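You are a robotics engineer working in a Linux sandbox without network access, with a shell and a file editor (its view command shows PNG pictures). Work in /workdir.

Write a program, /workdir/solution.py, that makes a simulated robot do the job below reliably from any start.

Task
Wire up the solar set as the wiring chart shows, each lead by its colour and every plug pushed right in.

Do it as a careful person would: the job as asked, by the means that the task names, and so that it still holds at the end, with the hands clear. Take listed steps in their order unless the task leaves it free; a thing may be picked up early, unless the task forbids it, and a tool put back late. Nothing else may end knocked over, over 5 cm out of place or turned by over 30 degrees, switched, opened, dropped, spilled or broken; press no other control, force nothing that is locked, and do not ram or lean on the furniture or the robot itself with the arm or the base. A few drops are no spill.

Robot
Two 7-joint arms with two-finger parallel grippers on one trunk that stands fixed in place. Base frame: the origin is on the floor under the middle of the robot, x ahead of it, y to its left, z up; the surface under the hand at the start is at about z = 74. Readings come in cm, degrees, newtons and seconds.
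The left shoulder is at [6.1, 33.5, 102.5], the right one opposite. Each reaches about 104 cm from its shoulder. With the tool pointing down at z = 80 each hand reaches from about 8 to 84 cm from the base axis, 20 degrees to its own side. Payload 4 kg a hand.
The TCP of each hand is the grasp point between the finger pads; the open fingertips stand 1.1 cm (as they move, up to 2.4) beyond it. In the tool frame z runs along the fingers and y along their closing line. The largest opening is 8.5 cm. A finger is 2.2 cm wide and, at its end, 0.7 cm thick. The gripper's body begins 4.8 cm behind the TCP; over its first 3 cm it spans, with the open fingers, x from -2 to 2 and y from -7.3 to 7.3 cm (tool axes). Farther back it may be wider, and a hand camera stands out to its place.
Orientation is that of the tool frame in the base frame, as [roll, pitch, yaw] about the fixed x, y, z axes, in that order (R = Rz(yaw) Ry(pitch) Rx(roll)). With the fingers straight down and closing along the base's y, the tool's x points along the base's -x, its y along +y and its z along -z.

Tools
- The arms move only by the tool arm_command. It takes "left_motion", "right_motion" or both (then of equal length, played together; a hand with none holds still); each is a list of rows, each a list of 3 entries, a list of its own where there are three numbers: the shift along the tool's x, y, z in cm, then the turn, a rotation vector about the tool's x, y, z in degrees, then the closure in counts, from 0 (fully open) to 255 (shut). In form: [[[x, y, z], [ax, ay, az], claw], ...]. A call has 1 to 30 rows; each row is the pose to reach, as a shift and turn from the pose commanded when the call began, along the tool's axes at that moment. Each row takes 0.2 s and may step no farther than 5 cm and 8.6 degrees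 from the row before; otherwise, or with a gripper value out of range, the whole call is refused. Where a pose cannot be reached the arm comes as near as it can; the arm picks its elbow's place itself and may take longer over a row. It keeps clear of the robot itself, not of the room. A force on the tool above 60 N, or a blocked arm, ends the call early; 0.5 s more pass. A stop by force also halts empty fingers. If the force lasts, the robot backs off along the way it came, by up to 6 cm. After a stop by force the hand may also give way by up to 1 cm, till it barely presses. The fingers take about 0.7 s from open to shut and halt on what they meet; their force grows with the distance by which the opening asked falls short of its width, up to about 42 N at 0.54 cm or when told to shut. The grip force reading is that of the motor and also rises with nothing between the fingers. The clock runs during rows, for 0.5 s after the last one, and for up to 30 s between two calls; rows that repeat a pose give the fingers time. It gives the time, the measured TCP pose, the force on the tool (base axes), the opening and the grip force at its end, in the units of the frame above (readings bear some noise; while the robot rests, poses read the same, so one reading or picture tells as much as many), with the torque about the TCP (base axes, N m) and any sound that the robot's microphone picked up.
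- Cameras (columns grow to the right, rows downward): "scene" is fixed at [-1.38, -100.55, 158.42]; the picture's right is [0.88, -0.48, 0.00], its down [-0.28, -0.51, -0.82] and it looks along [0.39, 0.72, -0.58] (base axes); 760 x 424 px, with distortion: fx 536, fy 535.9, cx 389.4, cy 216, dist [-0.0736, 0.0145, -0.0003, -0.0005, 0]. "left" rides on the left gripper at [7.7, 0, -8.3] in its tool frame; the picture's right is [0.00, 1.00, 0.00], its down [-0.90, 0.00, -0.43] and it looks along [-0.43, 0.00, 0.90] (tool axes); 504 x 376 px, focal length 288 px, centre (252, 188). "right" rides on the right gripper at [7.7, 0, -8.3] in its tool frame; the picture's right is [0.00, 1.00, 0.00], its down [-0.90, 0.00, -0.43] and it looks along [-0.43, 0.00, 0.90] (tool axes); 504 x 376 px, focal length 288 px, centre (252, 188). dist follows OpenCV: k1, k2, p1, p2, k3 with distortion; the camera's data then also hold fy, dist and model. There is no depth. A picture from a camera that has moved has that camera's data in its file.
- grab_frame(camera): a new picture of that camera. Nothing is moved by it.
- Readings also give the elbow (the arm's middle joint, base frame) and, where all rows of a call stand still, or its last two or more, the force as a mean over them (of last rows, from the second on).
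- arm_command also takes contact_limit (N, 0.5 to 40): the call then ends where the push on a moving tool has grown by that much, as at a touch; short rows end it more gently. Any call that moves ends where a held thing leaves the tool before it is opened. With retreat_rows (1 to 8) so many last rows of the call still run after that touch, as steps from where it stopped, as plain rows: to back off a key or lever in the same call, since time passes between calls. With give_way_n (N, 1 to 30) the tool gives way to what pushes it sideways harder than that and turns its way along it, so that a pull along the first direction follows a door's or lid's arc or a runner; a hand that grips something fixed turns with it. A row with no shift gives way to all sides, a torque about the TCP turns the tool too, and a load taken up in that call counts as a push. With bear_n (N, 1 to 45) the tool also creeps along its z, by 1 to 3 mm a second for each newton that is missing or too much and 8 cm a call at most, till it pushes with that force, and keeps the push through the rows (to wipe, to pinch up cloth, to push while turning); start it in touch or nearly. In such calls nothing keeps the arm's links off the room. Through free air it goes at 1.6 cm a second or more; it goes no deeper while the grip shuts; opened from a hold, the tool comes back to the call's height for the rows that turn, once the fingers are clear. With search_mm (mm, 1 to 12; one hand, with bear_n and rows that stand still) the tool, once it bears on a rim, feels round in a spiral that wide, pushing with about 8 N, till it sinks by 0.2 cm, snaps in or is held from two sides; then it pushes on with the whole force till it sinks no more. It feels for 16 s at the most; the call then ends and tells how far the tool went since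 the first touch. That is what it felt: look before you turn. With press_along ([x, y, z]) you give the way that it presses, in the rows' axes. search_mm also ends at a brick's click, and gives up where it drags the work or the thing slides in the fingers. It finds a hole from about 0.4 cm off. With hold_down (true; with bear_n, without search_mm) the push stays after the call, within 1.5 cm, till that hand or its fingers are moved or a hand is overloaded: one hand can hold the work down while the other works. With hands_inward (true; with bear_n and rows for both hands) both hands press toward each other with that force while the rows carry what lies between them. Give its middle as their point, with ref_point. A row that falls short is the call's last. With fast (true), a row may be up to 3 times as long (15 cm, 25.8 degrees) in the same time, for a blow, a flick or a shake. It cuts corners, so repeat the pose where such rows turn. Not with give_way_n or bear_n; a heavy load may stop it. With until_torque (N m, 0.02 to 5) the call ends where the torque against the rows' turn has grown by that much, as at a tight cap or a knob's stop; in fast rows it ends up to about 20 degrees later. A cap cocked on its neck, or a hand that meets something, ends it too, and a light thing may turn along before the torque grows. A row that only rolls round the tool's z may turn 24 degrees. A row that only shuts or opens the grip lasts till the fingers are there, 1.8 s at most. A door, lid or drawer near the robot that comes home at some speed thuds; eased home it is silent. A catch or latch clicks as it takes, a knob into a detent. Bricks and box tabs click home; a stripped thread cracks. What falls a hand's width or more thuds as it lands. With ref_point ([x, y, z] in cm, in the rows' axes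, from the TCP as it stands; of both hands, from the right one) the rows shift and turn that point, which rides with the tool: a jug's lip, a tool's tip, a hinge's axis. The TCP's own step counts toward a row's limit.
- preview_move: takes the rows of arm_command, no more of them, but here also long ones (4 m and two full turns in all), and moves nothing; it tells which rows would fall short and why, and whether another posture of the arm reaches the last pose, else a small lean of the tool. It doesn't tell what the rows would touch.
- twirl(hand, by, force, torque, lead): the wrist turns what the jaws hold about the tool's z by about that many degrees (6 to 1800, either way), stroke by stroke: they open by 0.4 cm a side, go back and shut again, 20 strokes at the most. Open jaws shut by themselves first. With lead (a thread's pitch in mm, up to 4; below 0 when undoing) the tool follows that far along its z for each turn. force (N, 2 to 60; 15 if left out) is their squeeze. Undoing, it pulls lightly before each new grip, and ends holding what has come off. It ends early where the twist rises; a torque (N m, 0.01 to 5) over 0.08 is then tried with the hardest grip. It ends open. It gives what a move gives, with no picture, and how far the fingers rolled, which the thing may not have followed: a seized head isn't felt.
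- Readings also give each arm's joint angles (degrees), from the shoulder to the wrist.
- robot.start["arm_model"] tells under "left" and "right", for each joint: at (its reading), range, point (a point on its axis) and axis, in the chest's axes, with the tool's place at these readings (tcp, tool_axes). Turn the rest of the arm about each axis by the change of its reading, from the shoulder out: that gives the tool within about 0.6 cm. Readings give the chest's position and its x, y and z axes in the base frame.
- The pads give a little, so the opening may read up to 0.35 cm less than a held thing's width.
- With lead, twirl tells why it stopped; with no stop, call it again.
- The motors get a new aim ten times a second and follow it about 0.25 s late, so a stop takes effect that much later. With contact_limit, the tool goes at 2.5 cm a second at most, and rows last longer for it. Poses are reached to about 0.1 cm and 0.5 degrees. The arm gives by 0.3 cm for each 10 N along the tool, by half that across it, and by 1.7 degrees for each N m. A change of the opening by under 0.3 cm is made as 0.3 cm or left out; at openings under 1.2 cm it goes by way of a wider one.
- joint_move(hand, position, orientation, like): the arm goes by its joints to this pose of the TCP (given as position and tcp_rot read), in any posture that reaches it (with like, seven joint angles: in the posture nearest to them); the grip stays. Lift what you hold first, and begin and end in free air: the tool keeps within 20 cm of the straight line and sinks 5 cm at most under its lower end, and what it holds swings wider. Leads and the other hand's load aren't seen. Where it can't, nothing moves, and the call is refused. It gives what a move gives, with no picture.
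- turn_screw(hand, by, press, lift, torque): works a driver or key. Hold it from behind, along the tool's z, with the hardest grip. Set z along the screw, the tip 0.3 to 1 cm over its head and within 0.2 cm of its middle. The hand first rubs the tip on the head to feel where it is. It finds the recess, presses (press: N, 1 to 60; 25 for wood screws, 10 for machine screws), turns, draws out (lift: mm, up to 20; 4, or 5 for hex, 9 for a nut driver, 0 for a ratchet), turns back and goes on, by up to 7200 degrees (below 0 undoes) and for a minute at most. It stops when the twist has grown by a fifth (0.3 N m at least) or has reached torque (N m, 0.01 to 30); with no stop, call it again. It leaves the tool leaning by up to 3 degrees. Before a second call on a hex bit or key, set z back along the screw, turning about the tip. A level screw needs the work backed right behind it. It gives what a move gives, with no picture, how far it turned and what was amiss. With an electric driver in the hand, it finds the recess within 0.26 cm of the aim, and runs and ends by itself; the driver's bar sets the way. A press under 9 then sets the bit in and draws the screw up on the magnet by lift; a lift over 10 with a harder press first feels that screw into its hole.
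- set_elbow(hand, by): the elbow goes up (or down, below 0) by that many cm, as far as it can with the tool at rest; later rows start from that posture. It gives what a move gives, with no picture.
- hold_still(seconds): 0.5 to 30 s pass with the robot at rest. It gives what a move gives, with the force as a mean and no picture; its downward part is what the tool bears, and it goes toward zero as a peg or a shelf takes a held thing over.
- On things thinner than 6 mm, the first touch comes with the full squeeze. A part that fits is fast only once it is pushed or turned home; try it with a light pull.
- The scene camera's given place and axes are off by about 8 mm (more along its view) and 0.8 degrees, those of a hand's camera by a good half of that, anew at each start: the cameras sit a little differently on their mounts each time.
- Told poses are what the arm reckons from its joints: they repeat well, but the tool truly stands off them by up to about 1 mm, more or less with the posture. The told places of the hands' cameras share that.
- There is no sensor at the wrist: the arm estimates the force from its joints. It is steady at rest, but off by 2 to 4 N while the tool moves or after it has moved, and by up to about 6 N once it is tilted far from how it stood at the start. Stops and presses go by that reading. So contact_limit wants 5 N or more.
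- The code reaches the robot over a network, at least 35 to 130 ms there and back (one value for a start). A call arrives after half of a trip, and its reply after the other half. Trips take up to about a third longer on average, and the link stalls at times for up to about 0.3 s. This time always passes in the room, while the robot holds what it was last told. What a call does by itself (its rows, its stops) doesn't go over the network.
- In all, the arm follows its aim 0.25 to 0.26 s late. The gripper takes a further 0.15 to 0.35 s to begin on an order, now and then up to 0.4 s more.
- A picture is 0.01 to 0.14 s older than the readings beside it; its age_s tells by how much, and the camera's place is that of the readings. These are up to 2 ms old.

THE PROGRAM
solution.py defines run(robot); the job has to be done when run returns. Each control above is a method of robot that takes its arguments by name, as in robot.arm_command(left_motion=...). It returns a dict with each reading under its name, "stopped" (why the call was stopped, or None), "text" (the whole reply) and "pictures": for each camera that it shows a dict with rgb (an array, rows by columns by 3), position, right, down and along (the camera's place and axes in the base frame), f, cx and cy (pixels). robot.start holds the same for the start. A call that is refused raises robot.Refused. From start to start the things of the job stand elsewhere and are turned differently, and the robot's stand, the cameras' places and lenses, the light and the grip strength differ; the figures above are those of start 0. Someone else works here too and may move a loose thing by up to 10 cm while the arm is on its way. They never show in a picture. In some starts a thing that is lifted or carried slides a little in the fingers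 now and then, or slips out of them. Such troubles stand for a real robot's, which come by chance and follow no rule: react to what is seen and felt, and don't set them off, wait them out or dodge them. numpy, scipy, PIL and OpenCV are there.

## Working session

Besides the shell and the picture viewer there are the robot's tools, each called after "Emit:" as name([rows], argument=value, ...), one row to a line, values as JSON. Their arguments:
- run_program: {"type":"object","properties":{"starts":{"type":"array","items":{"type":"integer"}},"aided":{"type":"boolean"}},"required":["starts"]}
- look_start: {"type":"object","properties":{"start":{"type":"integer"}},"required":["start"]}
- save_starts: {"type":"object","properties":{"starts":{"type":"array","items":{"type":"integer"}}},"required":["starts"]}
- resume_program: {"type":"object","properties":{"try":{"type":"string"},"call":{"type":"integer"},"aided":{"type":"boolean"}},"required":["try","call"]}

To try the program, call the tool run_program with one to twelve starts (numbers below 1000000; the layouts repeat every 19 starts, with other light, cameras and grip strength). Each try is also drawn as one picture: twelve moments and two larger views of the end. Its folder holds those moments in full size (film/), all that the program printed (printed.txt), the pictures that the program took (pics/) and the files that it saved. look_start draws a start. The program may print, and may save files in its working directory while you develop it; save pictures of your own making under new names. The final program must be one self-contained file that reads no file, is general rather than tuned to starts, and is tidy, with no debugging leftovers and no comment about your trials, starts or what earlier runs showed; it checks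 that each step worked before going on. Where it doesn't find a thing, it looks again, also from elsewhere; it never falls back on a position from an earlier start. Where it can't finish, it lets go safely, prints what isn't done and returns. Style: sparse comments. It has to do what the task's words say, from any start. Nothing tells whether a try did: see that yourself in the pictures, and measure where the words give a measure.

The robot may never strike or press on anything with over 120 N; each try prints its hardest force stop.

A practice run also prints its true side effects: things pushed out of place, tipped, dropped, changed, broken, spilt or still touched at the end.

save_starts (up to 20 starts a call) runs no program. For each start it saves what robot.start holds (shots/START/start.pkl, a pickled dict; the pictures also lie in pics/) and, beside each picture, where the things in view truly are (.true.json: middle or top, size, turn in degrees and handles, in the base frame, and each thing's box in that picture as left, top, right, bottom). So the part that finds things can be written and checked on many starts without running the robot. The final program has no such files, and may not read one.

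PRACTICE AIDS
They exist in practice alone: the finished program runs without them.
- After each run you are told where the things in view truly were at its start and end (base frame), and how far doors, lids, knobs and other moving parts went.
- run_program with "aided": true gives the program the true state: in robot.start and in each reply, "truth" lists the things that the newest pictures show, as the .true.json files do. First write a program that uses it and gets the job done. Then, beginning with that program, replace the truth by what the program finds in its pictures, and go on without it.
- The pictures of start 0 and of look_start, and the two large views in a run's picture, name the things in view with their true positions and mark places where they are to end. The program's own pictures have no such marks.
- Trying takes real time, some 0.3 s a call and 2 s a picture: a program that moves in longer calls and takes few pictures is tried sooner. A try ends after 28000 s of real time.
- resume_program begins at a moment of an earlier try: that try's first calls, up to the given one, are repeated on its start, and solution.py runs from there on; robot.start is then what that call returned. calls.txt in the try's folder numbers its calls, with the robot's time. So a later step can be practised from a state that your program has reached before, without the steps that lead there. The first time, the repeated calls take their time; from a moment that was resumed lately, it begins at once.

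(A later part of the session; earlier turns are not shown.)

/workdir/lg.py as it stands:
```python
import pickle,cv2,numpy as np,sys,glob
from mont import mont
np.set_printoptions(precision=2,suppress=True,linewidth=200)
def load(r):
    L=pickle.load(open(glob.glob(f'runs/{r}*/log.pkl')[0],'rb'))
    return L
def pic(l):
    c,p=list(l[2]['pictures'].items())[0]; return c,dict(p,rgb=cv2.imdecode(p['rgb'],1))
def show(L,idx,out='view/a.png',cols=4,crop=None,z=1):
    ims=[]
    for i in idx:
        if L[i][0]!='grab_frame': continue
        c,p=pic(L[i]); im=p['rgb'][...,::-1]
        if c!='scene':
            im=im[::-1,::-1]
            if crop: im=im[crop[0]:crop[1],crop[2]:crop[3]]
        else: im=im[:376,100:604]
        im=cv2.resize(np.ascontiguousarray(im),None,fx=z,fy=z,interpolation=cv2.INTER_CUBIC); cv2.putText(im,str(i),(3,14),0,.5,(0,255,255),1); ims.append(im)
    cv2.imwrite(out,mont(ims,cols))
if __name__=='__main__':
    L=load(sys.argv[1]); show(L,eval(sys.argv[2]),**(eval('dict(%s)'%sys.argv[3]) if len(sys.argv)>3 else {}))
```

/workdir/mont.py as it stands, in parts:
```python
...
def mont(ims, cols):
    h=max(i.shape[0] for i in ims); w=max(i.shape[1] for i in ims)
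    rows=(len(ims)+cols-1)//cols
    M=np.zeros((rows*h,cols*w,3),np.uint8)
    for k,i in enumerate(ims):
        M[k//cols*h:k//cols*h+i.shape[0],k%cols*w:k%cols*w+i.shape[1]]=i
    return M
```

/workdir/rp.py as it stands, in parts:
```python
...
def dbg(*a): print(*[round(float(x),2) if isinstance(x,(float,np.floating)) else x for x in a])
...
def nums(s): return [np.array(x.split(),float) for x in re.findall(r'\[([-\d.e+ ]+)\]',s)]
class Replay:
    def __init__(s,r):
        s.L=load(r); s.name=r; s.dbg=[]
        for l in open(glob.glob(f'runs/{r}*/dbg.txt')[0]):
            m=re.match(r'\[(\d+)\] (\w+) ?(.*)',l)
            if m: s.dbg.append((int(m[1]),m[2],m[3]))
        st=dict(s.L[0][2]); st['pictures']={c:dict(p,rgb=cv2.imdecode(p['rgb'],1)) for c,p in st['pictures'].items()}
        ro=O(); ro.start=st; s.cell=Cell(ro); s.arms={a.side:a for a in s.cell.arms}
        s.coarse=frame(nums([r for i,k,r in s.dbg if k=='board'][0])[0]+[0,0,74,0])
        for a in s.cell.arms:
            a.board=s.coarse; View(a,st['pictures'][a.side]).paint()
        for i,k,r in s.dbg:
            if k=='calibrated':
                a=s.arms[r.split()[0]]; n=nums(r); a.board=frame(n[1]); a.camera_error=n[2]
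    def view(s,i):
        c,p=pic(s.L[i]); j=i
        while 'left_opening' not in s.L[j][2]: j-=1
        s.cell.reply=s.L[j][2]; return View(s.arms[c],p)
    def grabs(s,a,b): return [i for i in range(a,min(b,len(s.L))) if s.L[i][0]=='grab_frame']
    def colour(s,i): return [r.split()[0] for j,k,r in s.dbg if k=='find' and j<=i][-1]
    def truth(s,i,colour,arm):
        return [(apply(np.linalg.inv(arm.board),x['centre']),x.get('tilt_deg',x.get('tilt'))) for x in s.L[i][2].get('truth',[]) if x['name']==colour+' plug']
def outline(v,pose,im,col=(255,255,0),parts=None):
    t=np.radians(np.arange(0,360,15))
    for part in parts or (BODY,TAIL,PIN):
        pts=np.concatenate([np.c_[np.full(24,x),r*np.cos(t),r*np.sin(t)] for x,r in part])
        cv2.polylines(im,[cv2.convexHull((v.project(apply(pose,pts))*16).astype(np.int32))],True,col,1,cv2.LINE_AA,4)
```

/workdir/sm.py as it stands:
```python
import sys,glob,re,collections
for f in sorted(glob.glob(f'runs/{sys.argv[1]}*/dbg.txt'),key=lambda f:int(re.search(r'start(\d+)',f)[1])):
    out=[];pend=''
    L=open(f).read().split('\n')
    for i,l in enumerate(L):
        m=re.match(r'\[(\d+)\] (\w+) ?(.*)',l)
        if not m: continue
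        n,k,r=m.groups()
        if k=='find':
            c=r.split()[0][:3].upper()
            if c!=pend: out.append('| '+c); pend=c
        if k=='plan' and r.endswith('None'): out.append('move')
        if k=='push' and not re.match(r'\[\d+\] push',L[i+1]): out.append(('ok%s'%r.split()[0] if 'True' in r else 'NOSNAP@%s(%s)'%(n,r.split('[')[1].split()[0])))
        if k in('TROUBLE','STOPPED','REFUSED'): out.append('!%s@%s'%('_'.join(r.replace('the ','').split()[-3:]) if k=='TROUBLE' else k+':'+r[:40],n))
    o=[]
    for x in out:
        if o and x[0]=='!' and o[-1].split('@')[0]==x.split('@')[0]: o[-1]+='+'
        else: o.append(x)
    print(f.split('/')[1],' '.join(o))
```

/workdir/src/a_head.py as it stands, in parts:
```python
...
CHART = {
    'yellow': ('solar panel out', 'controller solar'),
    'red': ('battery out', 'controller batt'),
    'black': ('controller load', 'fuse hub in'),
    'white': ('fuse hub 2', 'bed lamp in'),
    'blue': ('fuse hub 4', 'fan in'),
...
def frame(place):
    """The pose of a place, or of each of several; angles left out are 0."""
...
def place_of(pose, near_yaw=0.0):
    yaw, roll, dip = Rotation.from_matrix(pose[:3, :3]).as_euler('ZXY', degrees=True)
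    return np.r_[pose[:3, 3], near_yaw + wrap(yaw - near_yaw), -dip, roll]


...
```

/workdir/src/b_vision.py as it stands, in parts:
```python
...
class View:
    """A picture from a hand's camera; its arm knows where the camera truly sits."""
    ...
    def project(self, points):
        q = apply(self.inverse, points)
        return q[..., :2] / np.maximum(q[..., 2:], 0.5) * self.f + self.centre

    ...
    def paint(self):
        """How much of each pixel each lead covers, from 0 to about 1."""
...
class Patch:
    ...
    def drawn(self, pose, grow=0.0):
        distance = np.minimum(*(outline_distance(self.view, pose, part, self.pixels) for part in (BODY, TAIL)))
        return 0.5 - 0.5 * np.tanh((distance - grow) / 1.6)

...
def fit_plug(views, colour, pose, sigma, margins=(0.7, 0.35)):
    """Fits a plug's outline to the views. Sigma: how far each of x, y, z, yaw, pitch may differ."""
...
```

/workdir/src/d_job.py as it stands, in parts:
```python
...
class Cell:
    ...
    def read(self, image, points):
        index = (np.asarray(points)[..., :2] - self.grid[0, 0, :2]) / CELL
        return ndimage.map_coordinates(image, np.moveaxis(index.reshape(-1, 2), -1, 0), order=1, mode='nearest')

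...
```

Emit:
run_program(starts=[0,1,2,3,4,5,6,7], aided=true)

```text
start 0: the program ran to its end; ended at 943 s after 628 calls; force stops 0; side effects: none; picture: runs/011_start0/film.png
truly, at the start (base frame, cm): yellow lead middle [55.1, 7.5, 74.3]; yellow plug middle [53.9, 17.8, 74.6], turned 19.0 degrees; yellow plug middle [58.0, 18.8, 74.6], turned -170.0 degrees; red lead middle [53.1, -15.4, 74.5]; red plug middle [45.4, -4.7, 74.6], turned 27.0 degrees; red plug middle [49.4, -3.3, 74.6], turned 14.0 degrees; black lead middle [57.6, -46.8, 74.5]; black plug middle [54.7, -33.7, 74.6], turned -170.0 degrees; black plug middle [59.2, -34.6, 74.6], turned -172.0 degrees; white lead middle [43.1, -8.6, 74.2]; white plug middle [36.7, 2.4, 74.6], turned -164.0 degrees; white plug middle [40.5, 4.2, 74.6], turned 35.0 degrees; blue lead middle [47.0, 14.5, 74.3]; blue plug middle [46.0, 27.5, 74.6], turned 168.0 degrees; blue plug middle [50.1, 27.1, 74.6], turned 98.0 degrees; orange lead middle [54.3, -13.3, 74.3]
truly, at the end (base frame, cm): yellow lead middle [50.6, 22.9, 77.3]; yellow plug middle [60.6, 10.8, 79.0], turned 88.0 degrees; yellow plug middle [60.5, 31.0, 79.0], turned 90.0 degrees; red lead middle [49.9, -25.7, 74.4]; red plug middle [47.7, -13.7, 74.7], turned 58.0 degrees; red plug middle [48.9, -12.9, 74.6], turned 6.0 degrees; black lead middle [53.1, -19.1, 75.9]; black plug middle [60.6, -10.8, 79.0], turned -106.0 degrees; black plug middle [50.2, -38.5, 74.6], turned -179.0 degrees; white lead middle [30.8, -10.4, 72.8]; white plug middle [40.1, -20.0, 74.6], turned -138.0 degrees; white plug middle [42.1, -13.9, 74.6], turned -130.0 degrees; blue lead middle [48.3, -28.2, 77.4]; blue plug middle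 [60.6, -31.5, 79.0], turned -89.0 degrees; blue plug middle [60.4, -24.8, 79.0], turned -92.0 degrees; orange lead middle [52.4, -28.7, 76.8]
wall 1663 s, cpu 39 s

start 1: the program ran to its end; ended at 845 s after 556 calls; force stops 0; side effects: wv white a on the floor; wv white b on the floor; picture: runs/011_start1/film.png
truly, at the start (base frame, cm): yellow lead middle [63.8, 17.5, 74.3]; yellow plug middle [62.4, 30.4, 74.6], turned 3.0 degrees; yellow plug middle [66.6, 30.1, 74.6], turned 167.0 degrees; red lead middle [57.1, -10.7, 74.2]; red plug middle [54.8, 2.0, 74.6], turned 93.0 degrees; red plug middle [59.0, 2.1, 74.6], turned 76.0 degrees; black lead middle [64.6, -38.4, 74.3]; black plug middle [62.5, -25.9, 74.6], turned -58.0 degrees; black plug middle [67.1, -25.3, 74.6], turned 11.0 degrees; white lead middle [50.4, -10.6, 74.3]; white plug middle [47.4, 2.1, 74.6], turned 160.0 degrees; white plug middle [51.6, 2.4, 74.6], turned 30.0 degrees; blue lead middle [53.5, 9.8, 74.3]; blue plug middle [49.6, 20.1, 74.6], turned 151.0 degrees; blue plug middle [53.4, 18.4, 74.6], turned -2.0 degrees; orange lead middle [63.1, -23.8, 74.3]
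truly, at the end (base frame, cm): yellow lead middle [60.6, 20.9, 76.5]; yellow plug middle [70.5, 10.8, 78.9], turned -1.0 degrees; yellow plug middle [70.6, 31.0, 79.0], turned -86.0 degrees; red lead middle [59.7, 11.9, 77.5]; red plug middle [70.6, 19.5, 79.0], turned 1.0 degrees; red plug middle [70.5, 7.0, 79.0], turned 89.0 degrees; black lead middle [61.8, -9.5, 75.8]; black plug middle [70.5, -10.8, 79.0], turned -83.0 degrees; black plug middle [56.2, 1.2, 75.1], turned -38.0 degrees; white lead middle [27.9, -17.9, 0.5]; white plug middle [39.9, -10.0, 0.6], turned -46.0 degrees; white plug middle [33.0, -8.2, 0.7], turned -86.0 degrees; blue lead middle [59.8, -24.9, 77.1]; blue plug middle [70.6, -31.5, 79.0], turned 90.0 degrees; blue plug middle [70.6, -24.8, 79.0], turned -93.0 degrees; orange lead middle [61.1, -26.3, 76.9]
wall 1468 s, cpu 27 s

start 2: the program ran to its end; ended at 711 s after 472 calls; force stops 0; side effects: none; picture: runs/011_start2/film.png
truly, at the start (base frame, cm): yellow lead middle [58.0, 1.3, 74.3]; yellow plug middle [56.5, 14.1, 74.6], turned 5.0 degrees; yellow plug middle [60.7, 13.9, 74.6], turned 167.0 degrees; red lead middle [51.3, -24.6, 74.5]; red plug middle [49.6, -12.4, 74.6], turned 173.0 degrees; red plug middle [53.8, -12.4, 74.6], turned 172.0 degrees; black lead middle [62.3, -49.6, 74.3]; black plug middle [58.6, -37.2, 74.6], turned 159.0 degrees; black plug middle [62.7, -36.7, 74.6], turned 37.0 degrees; white lead middle [40.1, -11.3, 74.3]; white plug middle [41.3, 1.6, 74.6], turned -12.0 degrees; white plug middle [44.5, 0.8, 74.6], turned -25.0 degrees; blue lead middle [46.6, 8.4, 74.3]; blue plug middle [48.0, 21.3, 74.6], turned 158.0 degrees; blue plug middle [52.0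, 20.2, 74.6], turned 7.0 degrees; orange lead middle [55.0, -13.7, 74.3]
truly, at the end (base frame, cm): yellow lead middle [55.4, 15.8, 76.5]; yellow plug middle [65.6, 5.8, 79.0], turned -67.0 degrees; yellow plug middle [65.5, 25.9, 79.0], turned 90.0 degrees; red lead middle [55.4, 7.6, 76.8]; red plug middle [65.5, 2.0, 79.0], turned -113.0 degrees; red plug middle [65.6, 14.5, 79.0], turned 89.0 degrees; black lead middle [62.4, -49.6, 74.3]; black plug middle [58.8, -37.2, 74.6], turned 43.0 degrees; black plug middle [62.7, -36.7, 74.6], turned 37.0 degrees; white lead middle [36.5, -17.0, 73.5]; white plug middle [48.8, -18.4, 74.6], turned 86.0 degrees; white plug middle [44.1, -6.0, 74.7], turned -172.0 degrees; blue lead middle [60.6, -30.6, 76.2]; blue plug middle [65.5, -36.5, 79.0], turned -91.0 degrees; blue plug middle [65.6, -29.8, 79.0], turned -94.0 degrees; orange lead middle [57.2, -32.0, 76.7]
wall 1378 s, cpu 26 s

start 3: the program ran to its end; ended at 706 s after 440 calls; force stops 0; side effects: none; picture: runs/011_start3/film.png
truly, at the start (base frame, cm): yellow lead middle [70.8, -26.9, 74.3]; yellow plug middle [80.1, -18.0, 74.6], turned -51.0 degrees; yellow plug middle [82.5, -21.5, 74.6], turned 117.0 degrees; red lead middle [44.7, -46.6, 74.7]; red plug middle [49.3, -35.5, 74.6], turned -28.0 degrees; red plug middle [52.9, -37.7, 74.6], turned 147.0 degrees; black lead middle [33.2, -68.9, 74.3]; black plug middle [40.6, -58.3, 74.6], turned 113.0 degrees; black plug middle [43.6, -61.2, 74.6], turned -20.0 degrees; white lead middle [49.1, -36.3, 74.3]; white plug middle [50.9, -23.4, 74.6], turned 130.0 degrees; white plug middle [54.9, -24.6, 74.6], turned 0.0 degrees; blue lead middle [59.6, -26.3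, 74.2]; blue plug middle [66.0, -14.8, 74.6], turned 130.0 degrees; blue plug middle [68.9, -17.9, 74.6], turned -12.0 degrees; orange lead middle [48.6, -50.5, 74.2]
truly, at the end (base frame, cm): yellow lead middle [70.8, -26.9, 74.3]; yellow plug middle [80.1, -18.0, 74.6], turned -51.0 degrees; yellow plug middle [82.5, -21.5, 74.6], turned 115.0 degrees; red lead middle [70.1, -24.8, 76.9]; red plug middle [77.8, -29.0, 79.1], turned -131.0 degrees; red plug middle [69.0, -37.9, 79.0], turned 50.0 degrees; black lead middle [55.4, -35.2, 77.1]; black plug middle [66.3, -40.6, 79.0], turned 48.0 degrees; black plug middle [56.4, -50.4, 78.9], turned 45.0 degrees; white lead middle [47.9, -35.9, 74.3]; white plug middle [50.8, -23.4, 74.6], turned -16.0 degrees; white plug middle [51.9, -23.8, 74.6], turned 25.0 degrees; blue lead middle [37.1, -52.9, 76.3]; blue plug middle [46.5, -60.3, 79.0], turned 70.0 degrees; blue plug middle [41.8, -65.1, 79.0], turned 41.0 degrees; orange lead middle [37.4, -55.0, 76.0]
wall 1191 s, cpu 28 s

start 4: the program ran to its end; ended at 829 s after 537 calls; force stops 0; side effects: none; picture: runs/011_start4/film.png
truly, at the start (base frame, cm): yellow lead middle [62.8, 19.2, 74.3]; yellow plug middle [62.3, 32.1, 74.6], turned -2.0 degrees; yellow plug middle [66.5, 31.6, 74.6], turned 166.0 degrees; red lead middle [63.8, -18.7, 74.3]; red plug middle [56.3, -8.1, 74.6], turned -168.0 degrees; red plug middle [60.1, -6.3, 74.6], turned -168.0 degrees; black lead middle [67.0, -37.8, 74.3]; black plug middle [63.9, -26.0, 74.6], turned -169.0 degrees; black plug middle [67.8, -24.6, 74.6], turned -34.0 degrees; white lead middle [47.7, -7.7, 74.3]; white plug middle [48.2, 5.2, 74.6], turned 160.0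 degrees; white plug middle [52.3, 4.4, 74.6], turned 10.0 degrees; blue lead middle [50.2, 15.9, 74.2]; blue plug middle [50.7, 28.6, 74.6], turned 166.0 degrees; blue plug middle [54.8, 27.7, 74.6], turned 5.0 degrees; orange lead middle [68.4, -11.3, 74.7]
truly, at the end (base frame, cm): yellow lead middle [60.3, 20.7, 76.9]; yellow plug middle [70.6, 10.8, 79.0], turned -83.0 degrees; yellow plug middle [70.6, 31.0, 79.0], turned 92.0 degrees; red lead middle [61.4, 15.2, 77.2]; red plug middle [70.5, 7.0, 79.0], turned -90.0 degrees; red plug middle [70.5, 19.5, 79.1], turned 104.0 degrees; black lead middle [61.0, -1.9, 77.7]; black plug middle [70.6, 3.2, 79.0], turned 100.0 degrees; black plug middle [70.5, -10.8, 79.0], turned -90.0 degrees; white lead middle [39.7, -8.3, 72.4]; white plug middle [50.4, -16.7, 74.6], turned -163.0 degrees; white plug middle [50.0, -0.2, 74.6], turned 100.0 degrees; blue lead middle [58.7, -28.1, 77.8]; blue plug middle [70.5, -31.5, 79.1], turned -98.0 degrees; blue plug middle [70.6, -24.8, 79.0], turned 90.0 degrees; orange lead middle [60.7, -28.9, 77.9]
wall 1539 s, cpu 29 s

start 5: the program ran to its end; ended at 1007 s after 690 calls; force stops 0; side effects: none; picture: runs/011_start5/film.png
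truly, at the start (base frame, cm): yellow lead middle [67.2, 20.6, 74.2]; yellow plug middle [63.6, 32.8, 74.6], turned 16.0 degrees; yellow plug middle [67.8, 33.7, 74.6], turned -171.0 degrees; red lead middle [47.3, -16.1, 74.2]; red plug middle [45.2, -3.3, 74.6], turned 171.0 degrees; red plug middle [49.4, -3.3, 74.6], turned 1.0 degrees; black lead middle [67.6, -32.8, 74.2]; black plug middle [64.1, -20.6, 74.6], turned -176.0 degrees; black plug middle [68.2, -19.7, 74.6], turned -172.0 degrees; white lead middle [51.6, -3.6, 74.4]; white plug middle [50.4, 9.2, 74.6], turned -177.0 degrees; white plug middle [53.5, 9.1, 74.6], turned 176.0 degrees; blue lead middle [52.9, 16.5, 74.2]; blue plug middle [46.0, 27.6, 74.6], turned 174.0 degrees; blue plug middle [50.1, 27.4, 74.6], turned 15.0 degrees; orange lead middle [66.6, -8.6, 74.2]
truly, at the end (base frame, cm): yellow lead middle [60.6, 25.8, 76.6]; yellow plug middle [70.5, 15.8, 79.0], turned -92.0 degrees; yellow plug middle [70.6, 36.0, 79.0], turned 90.0 degrees; red lead middle [49.7, 12.1, 73.2]; red plug middle [70.6, 12.0, 79.0], turned -43.0 degrees; red plug middle [39.7, 11.1, 56.6], turned 65.0 degrees; black lead middle [57.4, 7.3, 75.5]; black plug middle [70.5, 8.2, 79.0], turned 87.0 degrees; black plug middle [66.0, -4.7, 74.6], turned 48.0 degrees; white lead middle [55.1, -17.0, 76.0]; white plug middle [50.6, -31.9, 74.6], turned 19.0 degrees; white plug middle [60.3, -3.0, 75.0], turned 136.0 degrees; blue lead middle [58.3, -25.2, 77.3]; blue plug middle [70.6, -19.8, 79.0], turned 110.0 degrees; blue plug middle [70.5, -26.5, 79.1], turned 161.0 degrees; orange lead middle [61.1, -21.7, 76.8]
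wall 1785 s, cpu 38 s

start 6: the program ran to its end; ended at 1001 s after 714 calls; force stops 0; side effects: none; picture: runs/011_start6/film.png
truly, at the start (base frame, cm): yellow lead middle [62.2, 24.0, 74.3]; yellow plug middle [62.9, 36.9, 74.6], turned -6.0 degrees; yellow plug middle [67.0, 36.0, 74.6], turned 158.0 degrees; red lead middle [61.3, -0.8, 74.3]; red plug middle [54.7, 10.4, 74.6], turned -174.0 degrees; red plug middle [58.6, 11.9, 74.6], turned -173.0 degrees; black lead middle [62.6, -30.1, 74.4]; black plug middle [63.6, -17.3, 74.6], turned -18.0 degrees; black plug middle [68.5, -18.3, 74.6], turned -38.0 degrees; white lead middle [46.1, 2.3, 74.3]; white plug middle [45.3, 15.2, 74.6], turned 150.0 degrees; white plug middle [49.5, 14.8, 74.6], turned 20.0 degrees; blue lead middle [45.8, 23.4, 74.2]; blue plug middle [51.3, 35.1, 74.6], turned -34.0 degrees; blue plug middle [54.7, 32.7, 74.6], turned -34.0 degrees; orange lead middle [65.5, -7.1, 74.6]
truly, at the end (base frame, cm): yellow lead middle [54.5, 23.8, 75.2]; yellow plug middle [70.5, 25.8, 79.0], turned -51.0 degrees; yellow plug middle [54.0, 7.6, 74.6], turned 7.0 degrees; red lead middle [60.5, 27.0, 77.1]; red plug middle [70.6, 34.5, 79.0], turned 89.0 degrees; red plug middle [70.6, 22.0, 79.0], turned 91.0 degrees; black lead middle [54.6, -21.6, 74.4]; black plug middle [59.8, -10.4, 74.6], turned 159.0 degrees; black plug middle [63.8, -12.6, 74.6], turned 137.0 degrees; white lead middle [39.7, -11.3, 71.7]; white plug middle [49.2, -2.6, 74.6], turned -118.0 degrees; white plug middle [50.1, -18.3, 74.6], turned -117.0 degrees; blue lead middle [59.0, -12.2, 77.7]; blue plug middle [70.6, -16.5, 79.0], turned -90.0 degrees; blue plug middle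 [70.5, -9.8, 79.1], turned -104.0 degrees; orange lead middle [59.7, -15.7, 75.4]
wall 1861 s, cpu 34 s

start 7: the program ran to its end; ended at 853 s after 581 calls; force stops 0; side effects: none; picture: runs/011_start7/film.png
truly, at the start (base frame, cm): yellow lead middle [56.4, 13.4, 74.3]; yellow plug middle [52.1, 25.6, 74.6], turned 16.0 degrees; yellow plug middle [56.2, 26.4, 74.6], turned -179.0 degrees; red lead middle [48.7, -5.9, 74.3]; red plug middle [50.9, 6.4, 74.6], turned 145.0 degrees; red plug middle [53.8, 6.2, 74.6], turned -7.0 degrees; black lead middle [57.4, -39.5, 74.3]; black plug middle [57.1, -26.5, 74.6], turned 158.0 degrees; black plug middle [61.2, -27.2, 74.6], turned 173.0 degrees; white lead middle [40.6, -0.5, 74.4]; white plug middle [40.3, 12.0, 74.6], turned -30.0 degrees; white plug middle [44.7, 11.6, 74.6], turned 163.0 degrees; blue lead middle [60.8, 26.5, 74.3]; blue plug middle [54.9, 38.0, 74.6], turned -169.0 degrees; blue plug middle [58.9, 39.3, 74.6], turned 111.0 degrees; orange lead middle [52.9, -12.3, 74.3]
truly, at the end (base frame, cm): yellow lead middle [56.4, 22.3, 77.8]; yellow plug middle [65.5, 15.8, 79.0], turned -140.0 degrees; yellow plug middle [65.6, 36.0, 79.0], turned 91.0 degrees; red lead middle [53.2, 18.4, 75.7]; red plug middle [65.6, 24.5, 79.0], turned -45.0 degrees; red plug middle [65.1, 12.0, 78.1], turned 54.0 degrees; black lead middle [55.4, 0.7, 76.2]; black plug middle [65.5, -5.8, 79.1], turned -96.0 degrees; black plug middle [65.4, 8.2, 79.0], turned -89.0 degrees; white lead middle [33.5, -11.7, 70.2]; white plug middle [43.6, -13.4, 74.6], turned 87.0 degrees; white plug middle [42.1, -19.5, 74.6], turned 70.0 degrees; blue lead middle [55.7, -25.2, 76.0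]; blue plug middle [65.6, -26.5, 79.0], turned -87.0 degrees; blue plug middle [65.6, -19.8, 79.0], turned -90.0 degrees; orange lead middle [58.3, -23.3, 76.4]
wall 1596 s, cpu 32 s
```

```bash
cd /workdir && python3 sm.py 011; grep -h calibrated runs/011_start*/dbg.txt | cut -c1-190; grep -c unwound runs/011_start*/dbg.txt; grep -c cannot runs/011_start*/dbg.txt
```

```text
011_start0 | YEL ok19 ok19 | ORA ok19 !can_be_taken@131 NOSNAP@156(-1.22) !not_go_home@161 ok19 | BLA ok19 !plug_was_seen@239+++ | RED !where_it_was@312+++ !fingers_missed_plug@351 | GRE !fingers_missed_plug@367+ !STOPPED:stopped in row 1 (right hand): the held @399 ok19 ok19 | WHI move move move move move | BLU move ok19 ok19
011_start1 | YEL ok31 ok19 | ORA ok13 ok19 | BLA ok19 NOSNAP@200(0.7) !not_go_home@205 !plug_was_seen@227++ | RED NOSNAP@294(-0.98) !not_go_home@299 ok19 ok13 | GRE ok19 ok13 | WHI move !plug_was_seen@446+++ | BLU ok19 ok19
011_start2 | YEL ok19 ok19 | ORA ok19 ok25 | BLA !can_be_taken@148++++ | RED ok19 ok19 | GRE ok19 ok19 | WHI move move move move move | BLU move ok25 NOSNAP@441(-0.97) !not_go_home@446 ok19
011_start3 | YEL !can_be_taken@29++++ | ORA ok19 ok19 | BLA ok19 ok31 | RED ok19 ok25 | GRE ok19 !plug_was_seen@243+++ | WHI !where_it_was@311+ !not_seen_well@344++ | BLU ok19 ok25
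011_start4 | YEL ok19 ok19 | ORA ok19 ok19 | BLA ok19 NOSNAP@186(-0.69) !not_go_home@191 ok13 | RED ok19 ok19 | GRE !STOPPED:stopped in row 3 (right hand): the held @285 !not_be_carried@288 ok19 ok19 | WHI move move move move move | BLU move ok19 ok19
011_start5 | YEL ok19 ok19 | ORA NOSNAP@93(0.71) !STOPPED:stopped in row 4 (left hand): the held t@94 !not_go_home@97 NOSNAP@119(-0.91) !not_go_home@124 ok19 NOSNAP@196(-0.95) !not_go_home@201 ok19 | BLA ok19 NOSNAP@277(-0.34) !not_go_home@282 !can_be_taken@293++ | RED ok19 !plug_was_seen@349+++ | GRE ok19 ok19 | WHI move move move move move | BLU move ok25 ok19
011_start6 | YEL ok13 !where_it_was@54+ !fingers_missed_plug@77 !where_it_was@87 | ORA NOSNAP@114(-1.1) !not_go_home@119 ok13 NOSNAP@182(0.63) !not_go_home@186 !can_be_taken@189 !where_it_was@196 | BLA !plug_was_seen@222++++ | RED ok19 ok19 | GRE ok19 !fingers_missed_plug@450 NOSNAP@471(-1.15) !not_go_home@476 NOSNAP@498(0.72) !not_go_home@503 NOSNAP@523(-0.97) !not_go_home@528 | WHI move move move move move | BLU ok19 NOSNAP@682(-1.01) !not_go_home@687 ok25
011_start7 | YEL ok19 ok19 | ORA ok25 !fingers_missed_plug@132+ ok19 | BLA ok19 ok13 | RED ok19 NOSNAP@276(0.69) !not_go_home@281 NOSNAP@302(-0.7) !STOPPED:stopped in row 3 (left hand): the held t@303 NOSNAP@303(0.29) !not_go_home@307 !plug_was_seen@331 !can_be_taken@340 | GRE ok19 NOSNAP@390(-1.23) !not_go_home@395 ok19 | WHI move move move move move | BLU ok19 ok19
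[23] calibrated left 7 7 92 [0.06 0.13 0.37] [61.91 31. 74.07 0.03] [ 0.1 0.02 0.6 -0.06 0.39 0.31 -0.11] [-0. -0.02 -0.04 -0.07 -0.02 0.05 0.01]
[123] calibrated right 7 7 94 [0.06 0.13 0.29] [61.77 30.96 73.9 0.04] [-0.31 0.16 1.33 0.21 -0.39 -0.07 0.23] [-0. -0.01 -0.04 0.06 0.02 0.02 0. ]
[23] calibrated left 7 7 86 [0.05 0.13 0.32] [71.86 30.9 73.99 -0.07] [-0.44 -0.67 0.17 0.12 -0.21 0.2 0.04] [-0. -0.05 0. 0.06 -0.02 0.01 -0. ]
[93] calibrated right 7 7 106 [0.05 0.1 0.22] [71.82 31.03 73.98 0.05] [ 0.28 0.06 0.07 -0.02 0.29 -0.37 0.09] [-0. -0.04 -0.05 0.01 -0.01 -0.05 -0.01]
[23] calibrated left 7 7 92 [0.05 0.13 0.22] [66.91 26.05 74.02 0.02] [ 0.16 0.03 -0.64 0.61 0.39 -0.07 0.02] [-0. -0.01 -0.01 0.06 0.06 -0.02 0.01]
[122] calibrated right 7 7 102 [0.07 0.14 0.25] [66.86 26.02 74. 0.04] [ 0.42 0.28 -0.52 0.26 0.01 -0.75 0.01] [ 0. -0.06 -0.09 0.06 0.04 -0.01 0.01]
[26] calibrated right 7 7 116 [0.05 0.09 0.17] [ 86.85 -21.91 73.94 -45.05] [-0.29 0.28 -0.29 0.22 0.04 0.06 -0.02] [-0. -0.02 0.05 -0.01 0.01 -0.01 -0. ]
[23] calibrated left 7 7 86 [0.05 0.11 0.29] [71.82 30.93 73.94 -0.03] [ 0.26 -0.19 0.63 0.75 -0.09 0.2 0.09] [-0. 0.06 0.04 0. 0.01 0.02 0.01]
[95] calibrated right 7 7 104 [0.04 0.09 0.18] [71.86 31.03 74. 0.01] [ 0.39 0.49 0.55 -0.01 0.33 0.5 0.09] [-0. 0.06 -0.02 -0.05 -0. -0.03 -0. ]
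[23] calibrated left 7 7 90 [0.05 0.13 0.33] [71.85 36.07 74.04 0.07] [ 0.15 -0.15 0.32 0.03 0.39 -0.09 -0.03] [-0. 0.03 -0.06 -0.01 -0.04 0.01 -0. ]
[150] calibrated right 7 7 96 [0.05 0.12 0.22] [71.8 36.07 73.99 0.04] [-0.01 0.2 0.02 -0.15 0.08 -0.13 -0.2 ] [ 0. 0.06 0.11 0.03 -0.13 -0.07 -0. ]
[23] calibrated left 7 7 102 [0.05 0.13 0.28] [71.82 46.06 73.94 0.11] [ 0.36 0.18 -0.53 0.13 -0.13 -0.3 0.06] [-0. -0.01 0.01 -0.04 -0. -0.01 0.01]
[145] calibrated right 7 7 102 [0.04 0.09 0.15] [71.88 46.01 74. -0.02] [ 0.18 0.25 -0.09 0.07 -0.5 -0.29 0.08] [ 0. 0.04 -0.01 -0.01 0.01 0.03 0.01]
[23] calibrated left 7 7 88 [0.05 0.11 0.4 ] [66.85 36. 74.01 0.01] [ 0.29 0.1 0.61 0.22 0.02 -0.39 0.05] [-0. 0.04 0.01 0.02 0.01 0.03 0. ]
[119] calibrated right 7 7 96 [0.07 0.13 0.35] [66.93 35.96 74.02 -0.1 ] [ 0.27 0.09 -0.96 0.05 -0.18 0.15 0.06] [-0. -0.09 -0.02 0.08 0.02 -0.08 0.01]
runs/011_start0/dbg.txt:5
runs/011_start1/dbg.txt:1
runs/011_start2/dbg.txt:1
runs/011_start3/dbg.txt:2
runs/011_start4/dbg.txt:1
runs/011_start5/dbg.txt:0
runs/011_start6/dbg.txt:2
runs/011_start7/dbg.txt:1
runs/011_start0/dbg.txt:8
runs/011_start1/dbg.txt:0
runs/011_start2/dbg.txt:0
runs/011_start3/dbg.txt:0
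runs/011_start4/dbg.txt:0
runs/011_start5/dbg.txt:0
runs/011_start6/dbg.txt:6
runs/011_start7/dbg.txt:0
```

```bash
cd /workdir && cat > t_ins.py <<'E'
from rp import *
# per pick: fitted height/pitch, truth height/tilt, hold, outcome
def picks(R):
    out=[]
    for n,(i,k,r) in enumerate(R.dbg):
        if k=='plan': side=r.split()[1]; plan=r
        if k=='hover': hov=nums(r); rest=r.split(']')[-1]; ih=i
        if k=='gripped':
            res=''; m=n+1; pushes=[]
            while m<len(R.dbg) and R.dbg[m][1] not in('find',):
                if R.dbg[m][1]=='push': pushes.append(R.dbg[m])
                m+=1
            out.append(dict(i=i,ih=ih,colour=R.colour(i),side=side,hov=hov,rest=rest,grip=r,pushes=pushes,plan=plan))
    return out
if __name__=='__main__':
  for r in sys.argv[2:]:
    R=Replay(r)
    for p in picks(R):
        P=p['pushes']; ok=bool(P) and 'True' in P[-1][2]
        if (ok or not P) and sys.argv[1]=='bad': continue
        a=R.arms[p['side']]; T=[(np.linalg.norm(c[:2]-p['hov'][1][:2]),c,t) for c,t in R.truth(p['ih'],p['colour'],a)]
        t=min(T,key=first) if T else None
        print(r[-1],p['i'],p['colour'][:3],'fit z%.2f p%.0f'%(p['hov'][1][2],p['hov'][1][4]),p['rest'],'| true', ('dxy%.2f z%.2f t%s'%(t[0],t[1][2],t[2]) if t else '-'),'| op',p['grip'].split()[0],nums(p['grip'])[0][[0,1,2,4]],'fz%.0f'%nums(p['grip'])[1][2],'|',' '.join('%.2f'%nums(x[2])[0][0] for x in P),'OK' if ok else '')
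E
python3 - <<'E'
s=open('/workdir/rp.py').read()
s=s.replace("a.board=s.coarse;","a.site=a.board=s.coarse;").replace("a.board=frame(n[1]); a.camera_error=n[2]","a.site=a.board=frame(n[1]); a.camera_error=n[2]; a.joint_error=n[3] if len(n)>3 else np.zeros(7)")
open('/workdir/rp.py','w').write(s)
E
python3 t_ins.py bad 011_start{0,1,2,4,5,6,7}
```

```text
0 148 ora fit z0.99 p2  0.68 1.0 | true - | op 1.16 [-0.21  0.11 -0.2  12.24] fz7 | -1.27 -1.26 -1.22 
1 188 bla fit z0.12 p-1  0.72 0.71 | true dxy1.19 z1.02 t97 | op 1.2 [-0.39 -0.45  0.01 11.86] fz9 | -0.49 -0.07 0.06 0.07 0.70 
1 285 red fit z0.85 p6  0.8 0.05 | true dxy0.24 z0.61 t91 | op 1.2 [-0.41  0.01 -0.31 11.91] fz3 | -0.99 -0.99 -0.98 
2 433 blu fit z0.96 p0  0.8 1.0 | true dxy0.14 z0.70 t84 | op 1.15 [-0.35 -0.09 -0.26 12.02] fz2 | -1.04 -1.05 -0.97 
4 179 bla fit z0.84 p-27  0.81 0.03 | true dxy0.15 z1.10 t66 | op 1.16 [-0.39 -0.05 -0.26 12.08] fz0 | -0.69 -0.69 -0.69 
5 83 ora fit z0.91 p-3  0.76 0.26 | true - | op 1.08 [-0.39  0.01 -0.16 11.75] fz2 | -0.62 -0.50 -0.37 0.71 
5 109 ora fit z0.92 p5  0.75 0.35 | true - | op 1.15 [-0.36  0.02 -0.3  11.84] fz2 | -0.94 -0.89 -0.91 
5 188 ora fit z0.98 p10  0.67 1.0 | true - | op 1.19 [-0.38 -0.08 -0.46 11.76] fz1 | -0.95 -0.95 -0.95 
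5 267 bla fit z0.67 p-17  0.81 0.0 | true dxy0.17 z0.91 t74 | op 1.19 [-0.33 -0.05 -0.24 11.91] fz0 | -0.50 -0.48 -0.35 -0.35 -0.35 -0.34 
6 104 ora fit z0.89 p3  0.77 0.0 | true - | op 1.2 [-0.37 -0.01 -0.3  12.08] fz-1 | -1.10 -1.11 -1.10 
6 176 ora fit z0.82 p3  0.76 0.53 | true - | op 1.08 [-0.33  0.01 -0.14 11.86] fz2 | -0.13 0.63 
6 463 gre fit z0.74 p-7  0.73 1.0 | true - | op 1.2 [-0.34  0.28 -0.38 11.97] fz9 | -1.16 -1.15 -1.15 
6 489 gre fit z0.75 p-8  0.78 0.67 | true - | op 1.2 [-0.41  0.02 -0.27 11.87] fz0 | -0.88 -0.87 -0.74 0.39 0.72 
6 515 gre fit z1.52 p24  0.8 1.0 | true - | op 1.17 [-0.36  0.06 -0.29 12.22] fz-0 | -0.97 -0.96 -0.97 
6 674 blu fit z0.86 p7  0.8 0.02 | true dxy0.15 z0.60 t90 | op 1.2 [-0.29  0.01 -0.35 11.92] fz-0 | -1.01 -1.01 -1.01 
7 268 red fit z0.87 p11  0.64 0.07 | true dxy0.50 z0.59 t90 | op 1.21 [-0.39  0.03 -0.38 12.02] fz1 | -1.26 -1.25 -1.14 0.69 
7 296 red fit z0.90 p-4  0.83 0.0 | true dxy0.15 z0.69 t84 | op 1.15 [-0.36  0.02 -0.31 11.69] fz2 | -0.70 0.29 
7 382 gre fit z1.29 p-11  0.72 0.72 | true - | op 1.21 [-0.38  0.08 -0.31 11.87] fz1 | -1.33 -1.33 -1.23 
```

```bash
cd /workdir && cat > mk_pairs.py <<'E'
from t_ins import *
import copy
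D=[]
for r in sys.argv[2:]:
    R=Replay(r)
    for n,(i,k,t) in enumerate(R.dbg):
        if k=='plan': side=t.split()[1]
        if k!='hover': continue
        G=R.grabs(0,i+1)[-2:]; a=R.arms[side]; hov=nums(t); col=R.colour(i)
        T=[(np.linalg.norm(c[:2]-hov[1][:2]),c,tl) for c,tl in R.truth(i,col,a)]
        T=min(T,key=first) if T else None
        D.append(dict(run=r,G=G,colour=col,first=hov[0],fit=hov[1],true=T if T and T[0]<1.5 else None))
pickle.dump(D,open(sys.argv[1],'wb'))
for col in CHART:
    E=np.array([[*(d['fit'][:3]-d['true'][1]),d['fit'][4]+90-d['true'][2]] for d in D if d['colour']==col and d['true']])
    if len(E): print(col,len(E),'dz',np.sort(E[:,2]).round(2),'dp',np.sort(E[:,3]).round())
E
python3 mk_pairs.py pairs011.pkl 011_start{0,1,2,3,4,5,6,7}
cat > t_pair.py <<'E'
from rp import *
D=pickle.load(open('pairs011.pkl','rb'))
want=[('1',285),('6',674),('7',268),('6',104),('2',433),('7',296)]
ims=[]
for s,i in want:
    d=min([d for d in D if d['run'][-1]==s],key=lambda d:abs(d['G'][1]-i)); R=Replay(d['run'])
    for g in d['G']:
        v=R.view(g); im=v.rgb[...,::-1].copy(); P=(np.minimum(v.paint()[d['colour']],1)*255).astype(np.uint8); P=cv2.cvtColor(P,cv2.COLOR_GRAY2BGR)
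        outline(v,frame(d['fit']),P,(0,0,255))
        u,w=v.project(d['fit'][:3]).astype(int)
        for x in (im,P):
            c=cv2.getRectSubPix(x,(120,120),(float(u),float(w)))[::-1,::-1]; ims.append(cv2.resize(c,None,fx=1.6,fy=1.6,interpolation=cv2.INTER_CUBIC))
cv2.imwrite('view/a.png',mont(ims,8))
E
python3 t_pair.py
```

```text
yellow 14 dz [-0.03 -0.01  0.03  0.09  0.09  0.12  0.12  0.19  0.22  0.22  0.23  0.23  0.24  0.26] dp [-0.  0.  0.  0.  0.  0.  0.  1.  1.  1.  1.  2.  2.  3.]
red 15 dz [-0.01  0.02  0.04  0.05  0.07  0.14  0.15  0.15  0.17  0.2   0.2   0.21  0.22  0.24  0.28] dp [-0. -0.  0.  0.  1.  1.  2.  2.  2.  2.  2.  4.  4.  5. 11.]
black 12 dz [-0.9  -0.28 -0.26 -0.24 -0.19 -0.17 -0.17 -0.16 -0.15 -0.13 -0.06 -0.05] dp [-8. -8. -6. -3. -1. -0.  3.  6.  7.  8.  8.  9.]
white 34 dz [-0.86 -0.82 -0.82  0.01  0.08  0.1   0.11  0.11  0.13  0.15  0.16  0.16  0.17  0.17  0.18  0.18  0.18  0.18  0.18  0.19  0.19  0.2   0.21  0.21  0.22  0.22  0.23  0.23  0.24  0.24  0.25  0.27  0.28
  0.33] dp [-1.  0.  1.  1.  1.  1.  1.  1.  2.  2.  2.  2.  2.  2.  3.  3.  3.  3.  3.  3.  3.  3.  4.  4.  4.  4.  4.  4.  4.  4.  4.  4.  4.  5.]
blue 22 dz [-0.14 -0.03  0.06  0.08  0.08  0.12  0.12  0.12  0.12  0.14  0.17  0.18  0.18  0.18  0.18  0.19  0.2   0.23  0.25  0.26  0.26  0.29] dp [-3. -1. -1. -0. -0.  0.  0.  1.  1.  1.  2.  2.  2.  3.  3.  3.  3.  3.  4.  4.  6.  7.]
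orange 1 dz [0.31] dp [5.]
```

View /workdir/view/a.png

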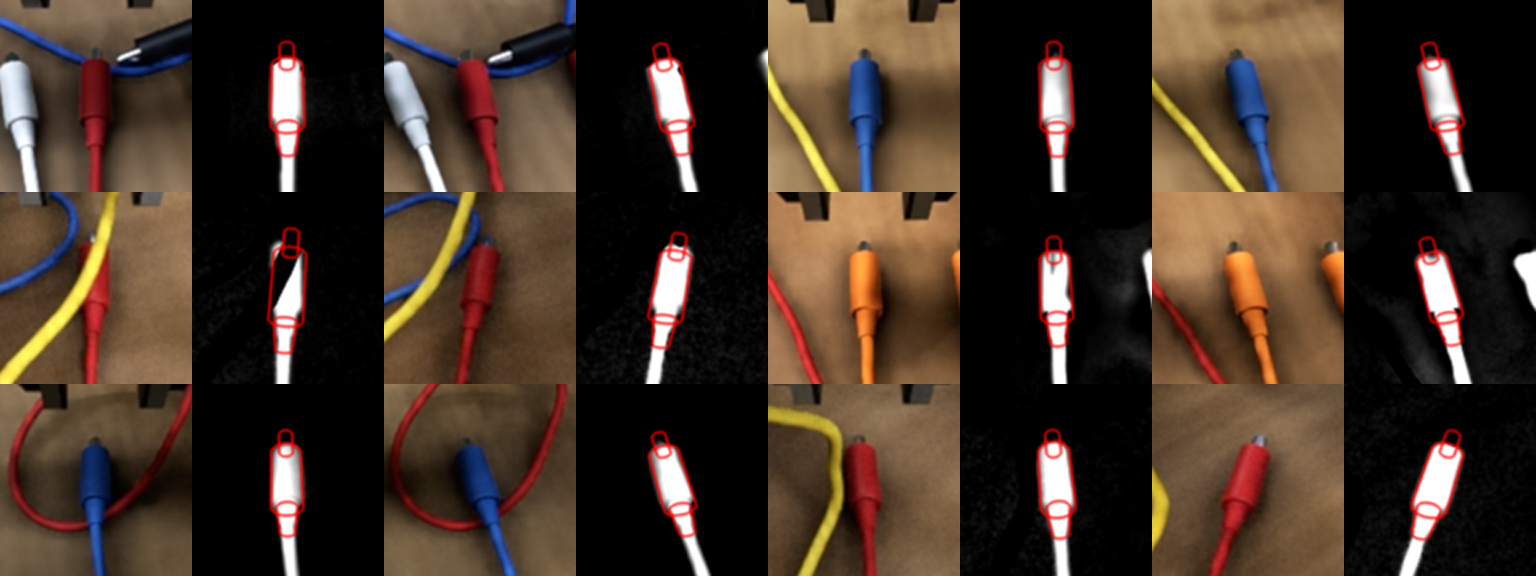

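```bash
cd /workdir && cat > t_mix.py <<'E'
from rp import *
import functools,os
D=pickle.load(open('pairs011.pkl','rb'))
if not os.path.exists('pv011.pkl'):
    RR=functools.lru_cache(1)(Replay)
    for d in D:
        d['views']=[]
        for g in d['G']:
            v=RR(d['run']).view(g); v.paint(); v.wood=v.arm.wood; v.arm=None; v.painted={c:p.astype(np.float16) for c,p in v.painted.items()}; v.free=v.free.astype(np.uint8); d['views'].append(v.__dict__)
    import zlib; open('pv011.pkl','wb').write(pickle.dumps([zlib.compress(pickle.dumps(d),1) for d in D]))
import zlib
Z=pickle.load(open('pv011.pkl','rb'))
def get(k):
    d=pickle.loads(zlib.decompress(Z[k])); V=[]
    for x in d['views']:
        v=View.__new__(View); v.__dict__=x; v.painted={c:p.astype(np.float32) for c,p in v.painted.items()}; v.free=v.free.astype(np.float32); V.append(v)
    return d,V
Old=Patch
def mk(gamma,eps):
  class P2(Old):
    def __init__(s,view,colour,pose,margin):
        Old.__init__(s,view,colour,pose,margin)
        if not len(s.pixels): return
        rgb=(cv2.GaussianBlur(view.rgb,(0,0),0.6)[s.pixels[:,1].astype(int),s.pixels[:,0].astype(int)]/255.)**gamma
        core=s.drawn(pose)>0.8
        if core.sum()<5: return
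        own=np.median(rgb[core&(s.paint>=np.median(s.paint[core]))],axis=0)
        ab=np.maximum(rgb@np.linalg.pinv(np.array([own,(view.wood/255.)**gamma])),0)
        s.paint=ab[:,0]/(ab.sum(1)+eps)
  return P2
if __name__=='__main__':
  for name,cls in (('old',Old),('mix1',mk(1,1e-3)),('mix2',mk(2.2,1e-3))):
    Patch=cls; E={c:[] for c in CHART}
    for k in range(len(Z)):
        d0=D[k]
        if d0['colour']=='white' and k%2: continue
        if not d0['true'] and d0['colour'] not in('orange','green'): continue
        d,V=get(k); pose,o=fit_plug(V,d['colour'],frame(d['first']),[1,1,.5,20,10]); p=place_of(pose)
        t=d['true'] or (0,[0,0,0.6],90)
        E[d['colour']].append((p[2]-t[1][2],p[4]+90-t[2],o))
    for c in E:
        e=np.array(E[c]); print(name,c,len(e),'dz',np.percentile(e[:,0],[10,25,50,75,90]),'dp',np.percentile(e[:,1],[10,50,90]).round(),'ov',np.percentile(e[:,2],[10,50]))
E
time python3 t_mix.py
```

```text
old yellow 14 dz [-0.    0.09  0.15  0.22  0.23] dp [0. 1. 2.] ov [0.76 0.83]
old red 15 dz [0.03 0.06 0.15 0.21 0.23] dp [0. 2. 5.] ov [0.79 0.83]
old black 12 dz [-0.28 -0.24 -0.17 -0.14 -0.07] dp [-8.  1.  8.] ov [0.75 0.81]
old white 18 dz [0.07 0.13 0.21 0.24 0.27] dp [1. 4. 4.] ov [0.77 0.81]
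old blue 22 dz [0.07 0.11 0.17 0.2  0.26] dp [-0.  2.  4.] ov [0.76 0.8 ]
old orange 23 dz [0.15 0.19 0.27 0.31 0.4 ] dp [-3.  2.  4.] ov [0.72 0.76]
old green 22 dz [0.11 0.11 0.15 0.24 0.31] dp [-8. -0.  3.] ov [0.7  0.79]
mix1 yellow 14 dz [-0.    0.09  0.15  0.22  0.23] dp [0. 1. 2.] ov [0.76 0.83]
mix1 red 15 dz [0.03 0.06 0.15 0.21 0.23] dp [0. 2. 5.] ov [0.79 0.83]
mix1 black 12 dz [-0.28 -0.24 -0.17 -0.14 -0.07] dp [-8.  1.  8.] ov [0.75 0.81]
mix1 white 18 dz [0.07 0.13 0.21 0.24 0.27] dp [1. 4. 4.] ov [0.77 0.81]
mix1 blue 22 dz [0.07 0.11 0.17 0.2  0.26] dp [-0.  2.  4.] ov [0.76 0.8 ]
mix1 orange 23 dz [0.15 0.19 0.27 0.31 0.4 ] dp [-3.  2.  4.] ov [0.72 0.76]
mix1 green 22 dz [0.11 0.11 0.15 0.24 0.31] dp [-8. -0.  3.] ov [0.7  0.79]
mix2 yellow 14 dz [-0.    0.09  0.15  0.22  0.23] dp [0. 1. 2.] ov [0.76 0.83]
mix2 red 15 dz [0.03 0.06 0.15 0.21 0.23] dp [0. 2. 5.] ov [0.79 0.83]
mix2 black 12 dz [-0.28 -0.24 -0.17 -0.14 -0.07] dp [-8.  1.  8.] ov [0.75 0.81]
mix2 white 18 dz [0.07 0.13 0.21 0.24 0.27] dp [1. 4. 4.] ov [0.77 0.81]
mix2 blue 22 dz [0.07 0.11 0.17 0.2  0.26] dp [-0.  2.  4.] ov [0.76 0.8 ]
mix2 orange 23 dz [0.15 0.19 0.27 0.31 0.4 ] dp [-3.  2.  4.] ov [0.72 0.76]
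mix2 green 22 dz [0.11 0.11 0.15 0.24 0.31] dp [-8. -0.  3.] ov [0.7  0.79]
real	1m20.744s
user	2m10.678s
sys	0m4.452s
```

```bash
cd /workdir && sed -i 's/^from rp import \*/from rp import *\nimport rp/; s/Patch=cls;/rp.Patch=cls;/; s/((.old.,Old),/(/' t_mix.py && export OMP_NUM_THREADS=1 OPENBLAS_NUM_THREADS=1 && time python3 t_mix.py
```

```text
mix1 yellow 14 dz [-0.33 -0.26 -0.19 -0.08 -0.02] dp [-2. -1.  1.] ov [0.65 0.7 ]
mix1 red 15 dz [-0.15 -0.12 -0.11 -0.04  0.03] dp [-3.  1. 10.] ov [0.73 0.82]
mix1 black 12 dz [0.08 0.11 0.23 0.32 0.42] dp [-1.  4.  9.] ov [0.64 0.68]
mix1 white 18 dz [-0.01  0.02  0.07  0.12  0.14] dp [0. 2. 3.] ov [0.87 0.9 ]
mix1 blue 22 dz [-0.15 -0.05 -0.02  0.01  0.06] dp [-1.  1.  2.] ov [0.87 0.91]
mix1 orange 23 dz [-0.32 -0.27 -0.19 -0.09 -0.02] dp [-6.  1. 11.] ov [0.67 0.72]
mix1 green 22 dz [-0.03 -0.02  0.05  0.1   0.3 ] dp [-6.  2.  4.] ov [0.73 0.87]
mix2 yellow 14 dz [0.03 0.08 0.15 0.26 0.32] dp [-0.  1.  4.] ov [0.63 0.7 ]
mix2 red 15 dz [-0.12 -0.1  -0.08 -0.01  0.05] dp [-2.  1. 10.] ov [0.75 0.83]
mix2 black 12 dz [0.24 0.35 0.66 0.78 0.87] dp [-1.  7. 13.] ov [0.56 0.64]
mix2 white 18 dz [0.01 0.03 0.09 0.17 0.2 ] dp [0. 3. 4.] ov [0.74 0.83]
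mix2 blue 22 dz [-0.12 -0.04 -0.01  0.01  0.06] dp [-1.  0.  3.] ov [0.85 0.91]
mix2 orange 23 dz [-0.27 -0.21 -0.14 -0.09 -0.05] dp [-6. -1.  7.] ov [0.68 0.71]
mix2 green 22 dz [-0.04 -0.01  0.06  0.16  0.29] dp [-8.  0.  3.] ov [0.75 0.88]
real	0m39.931s
user	0m39.326s
sys	0m0.976s
```

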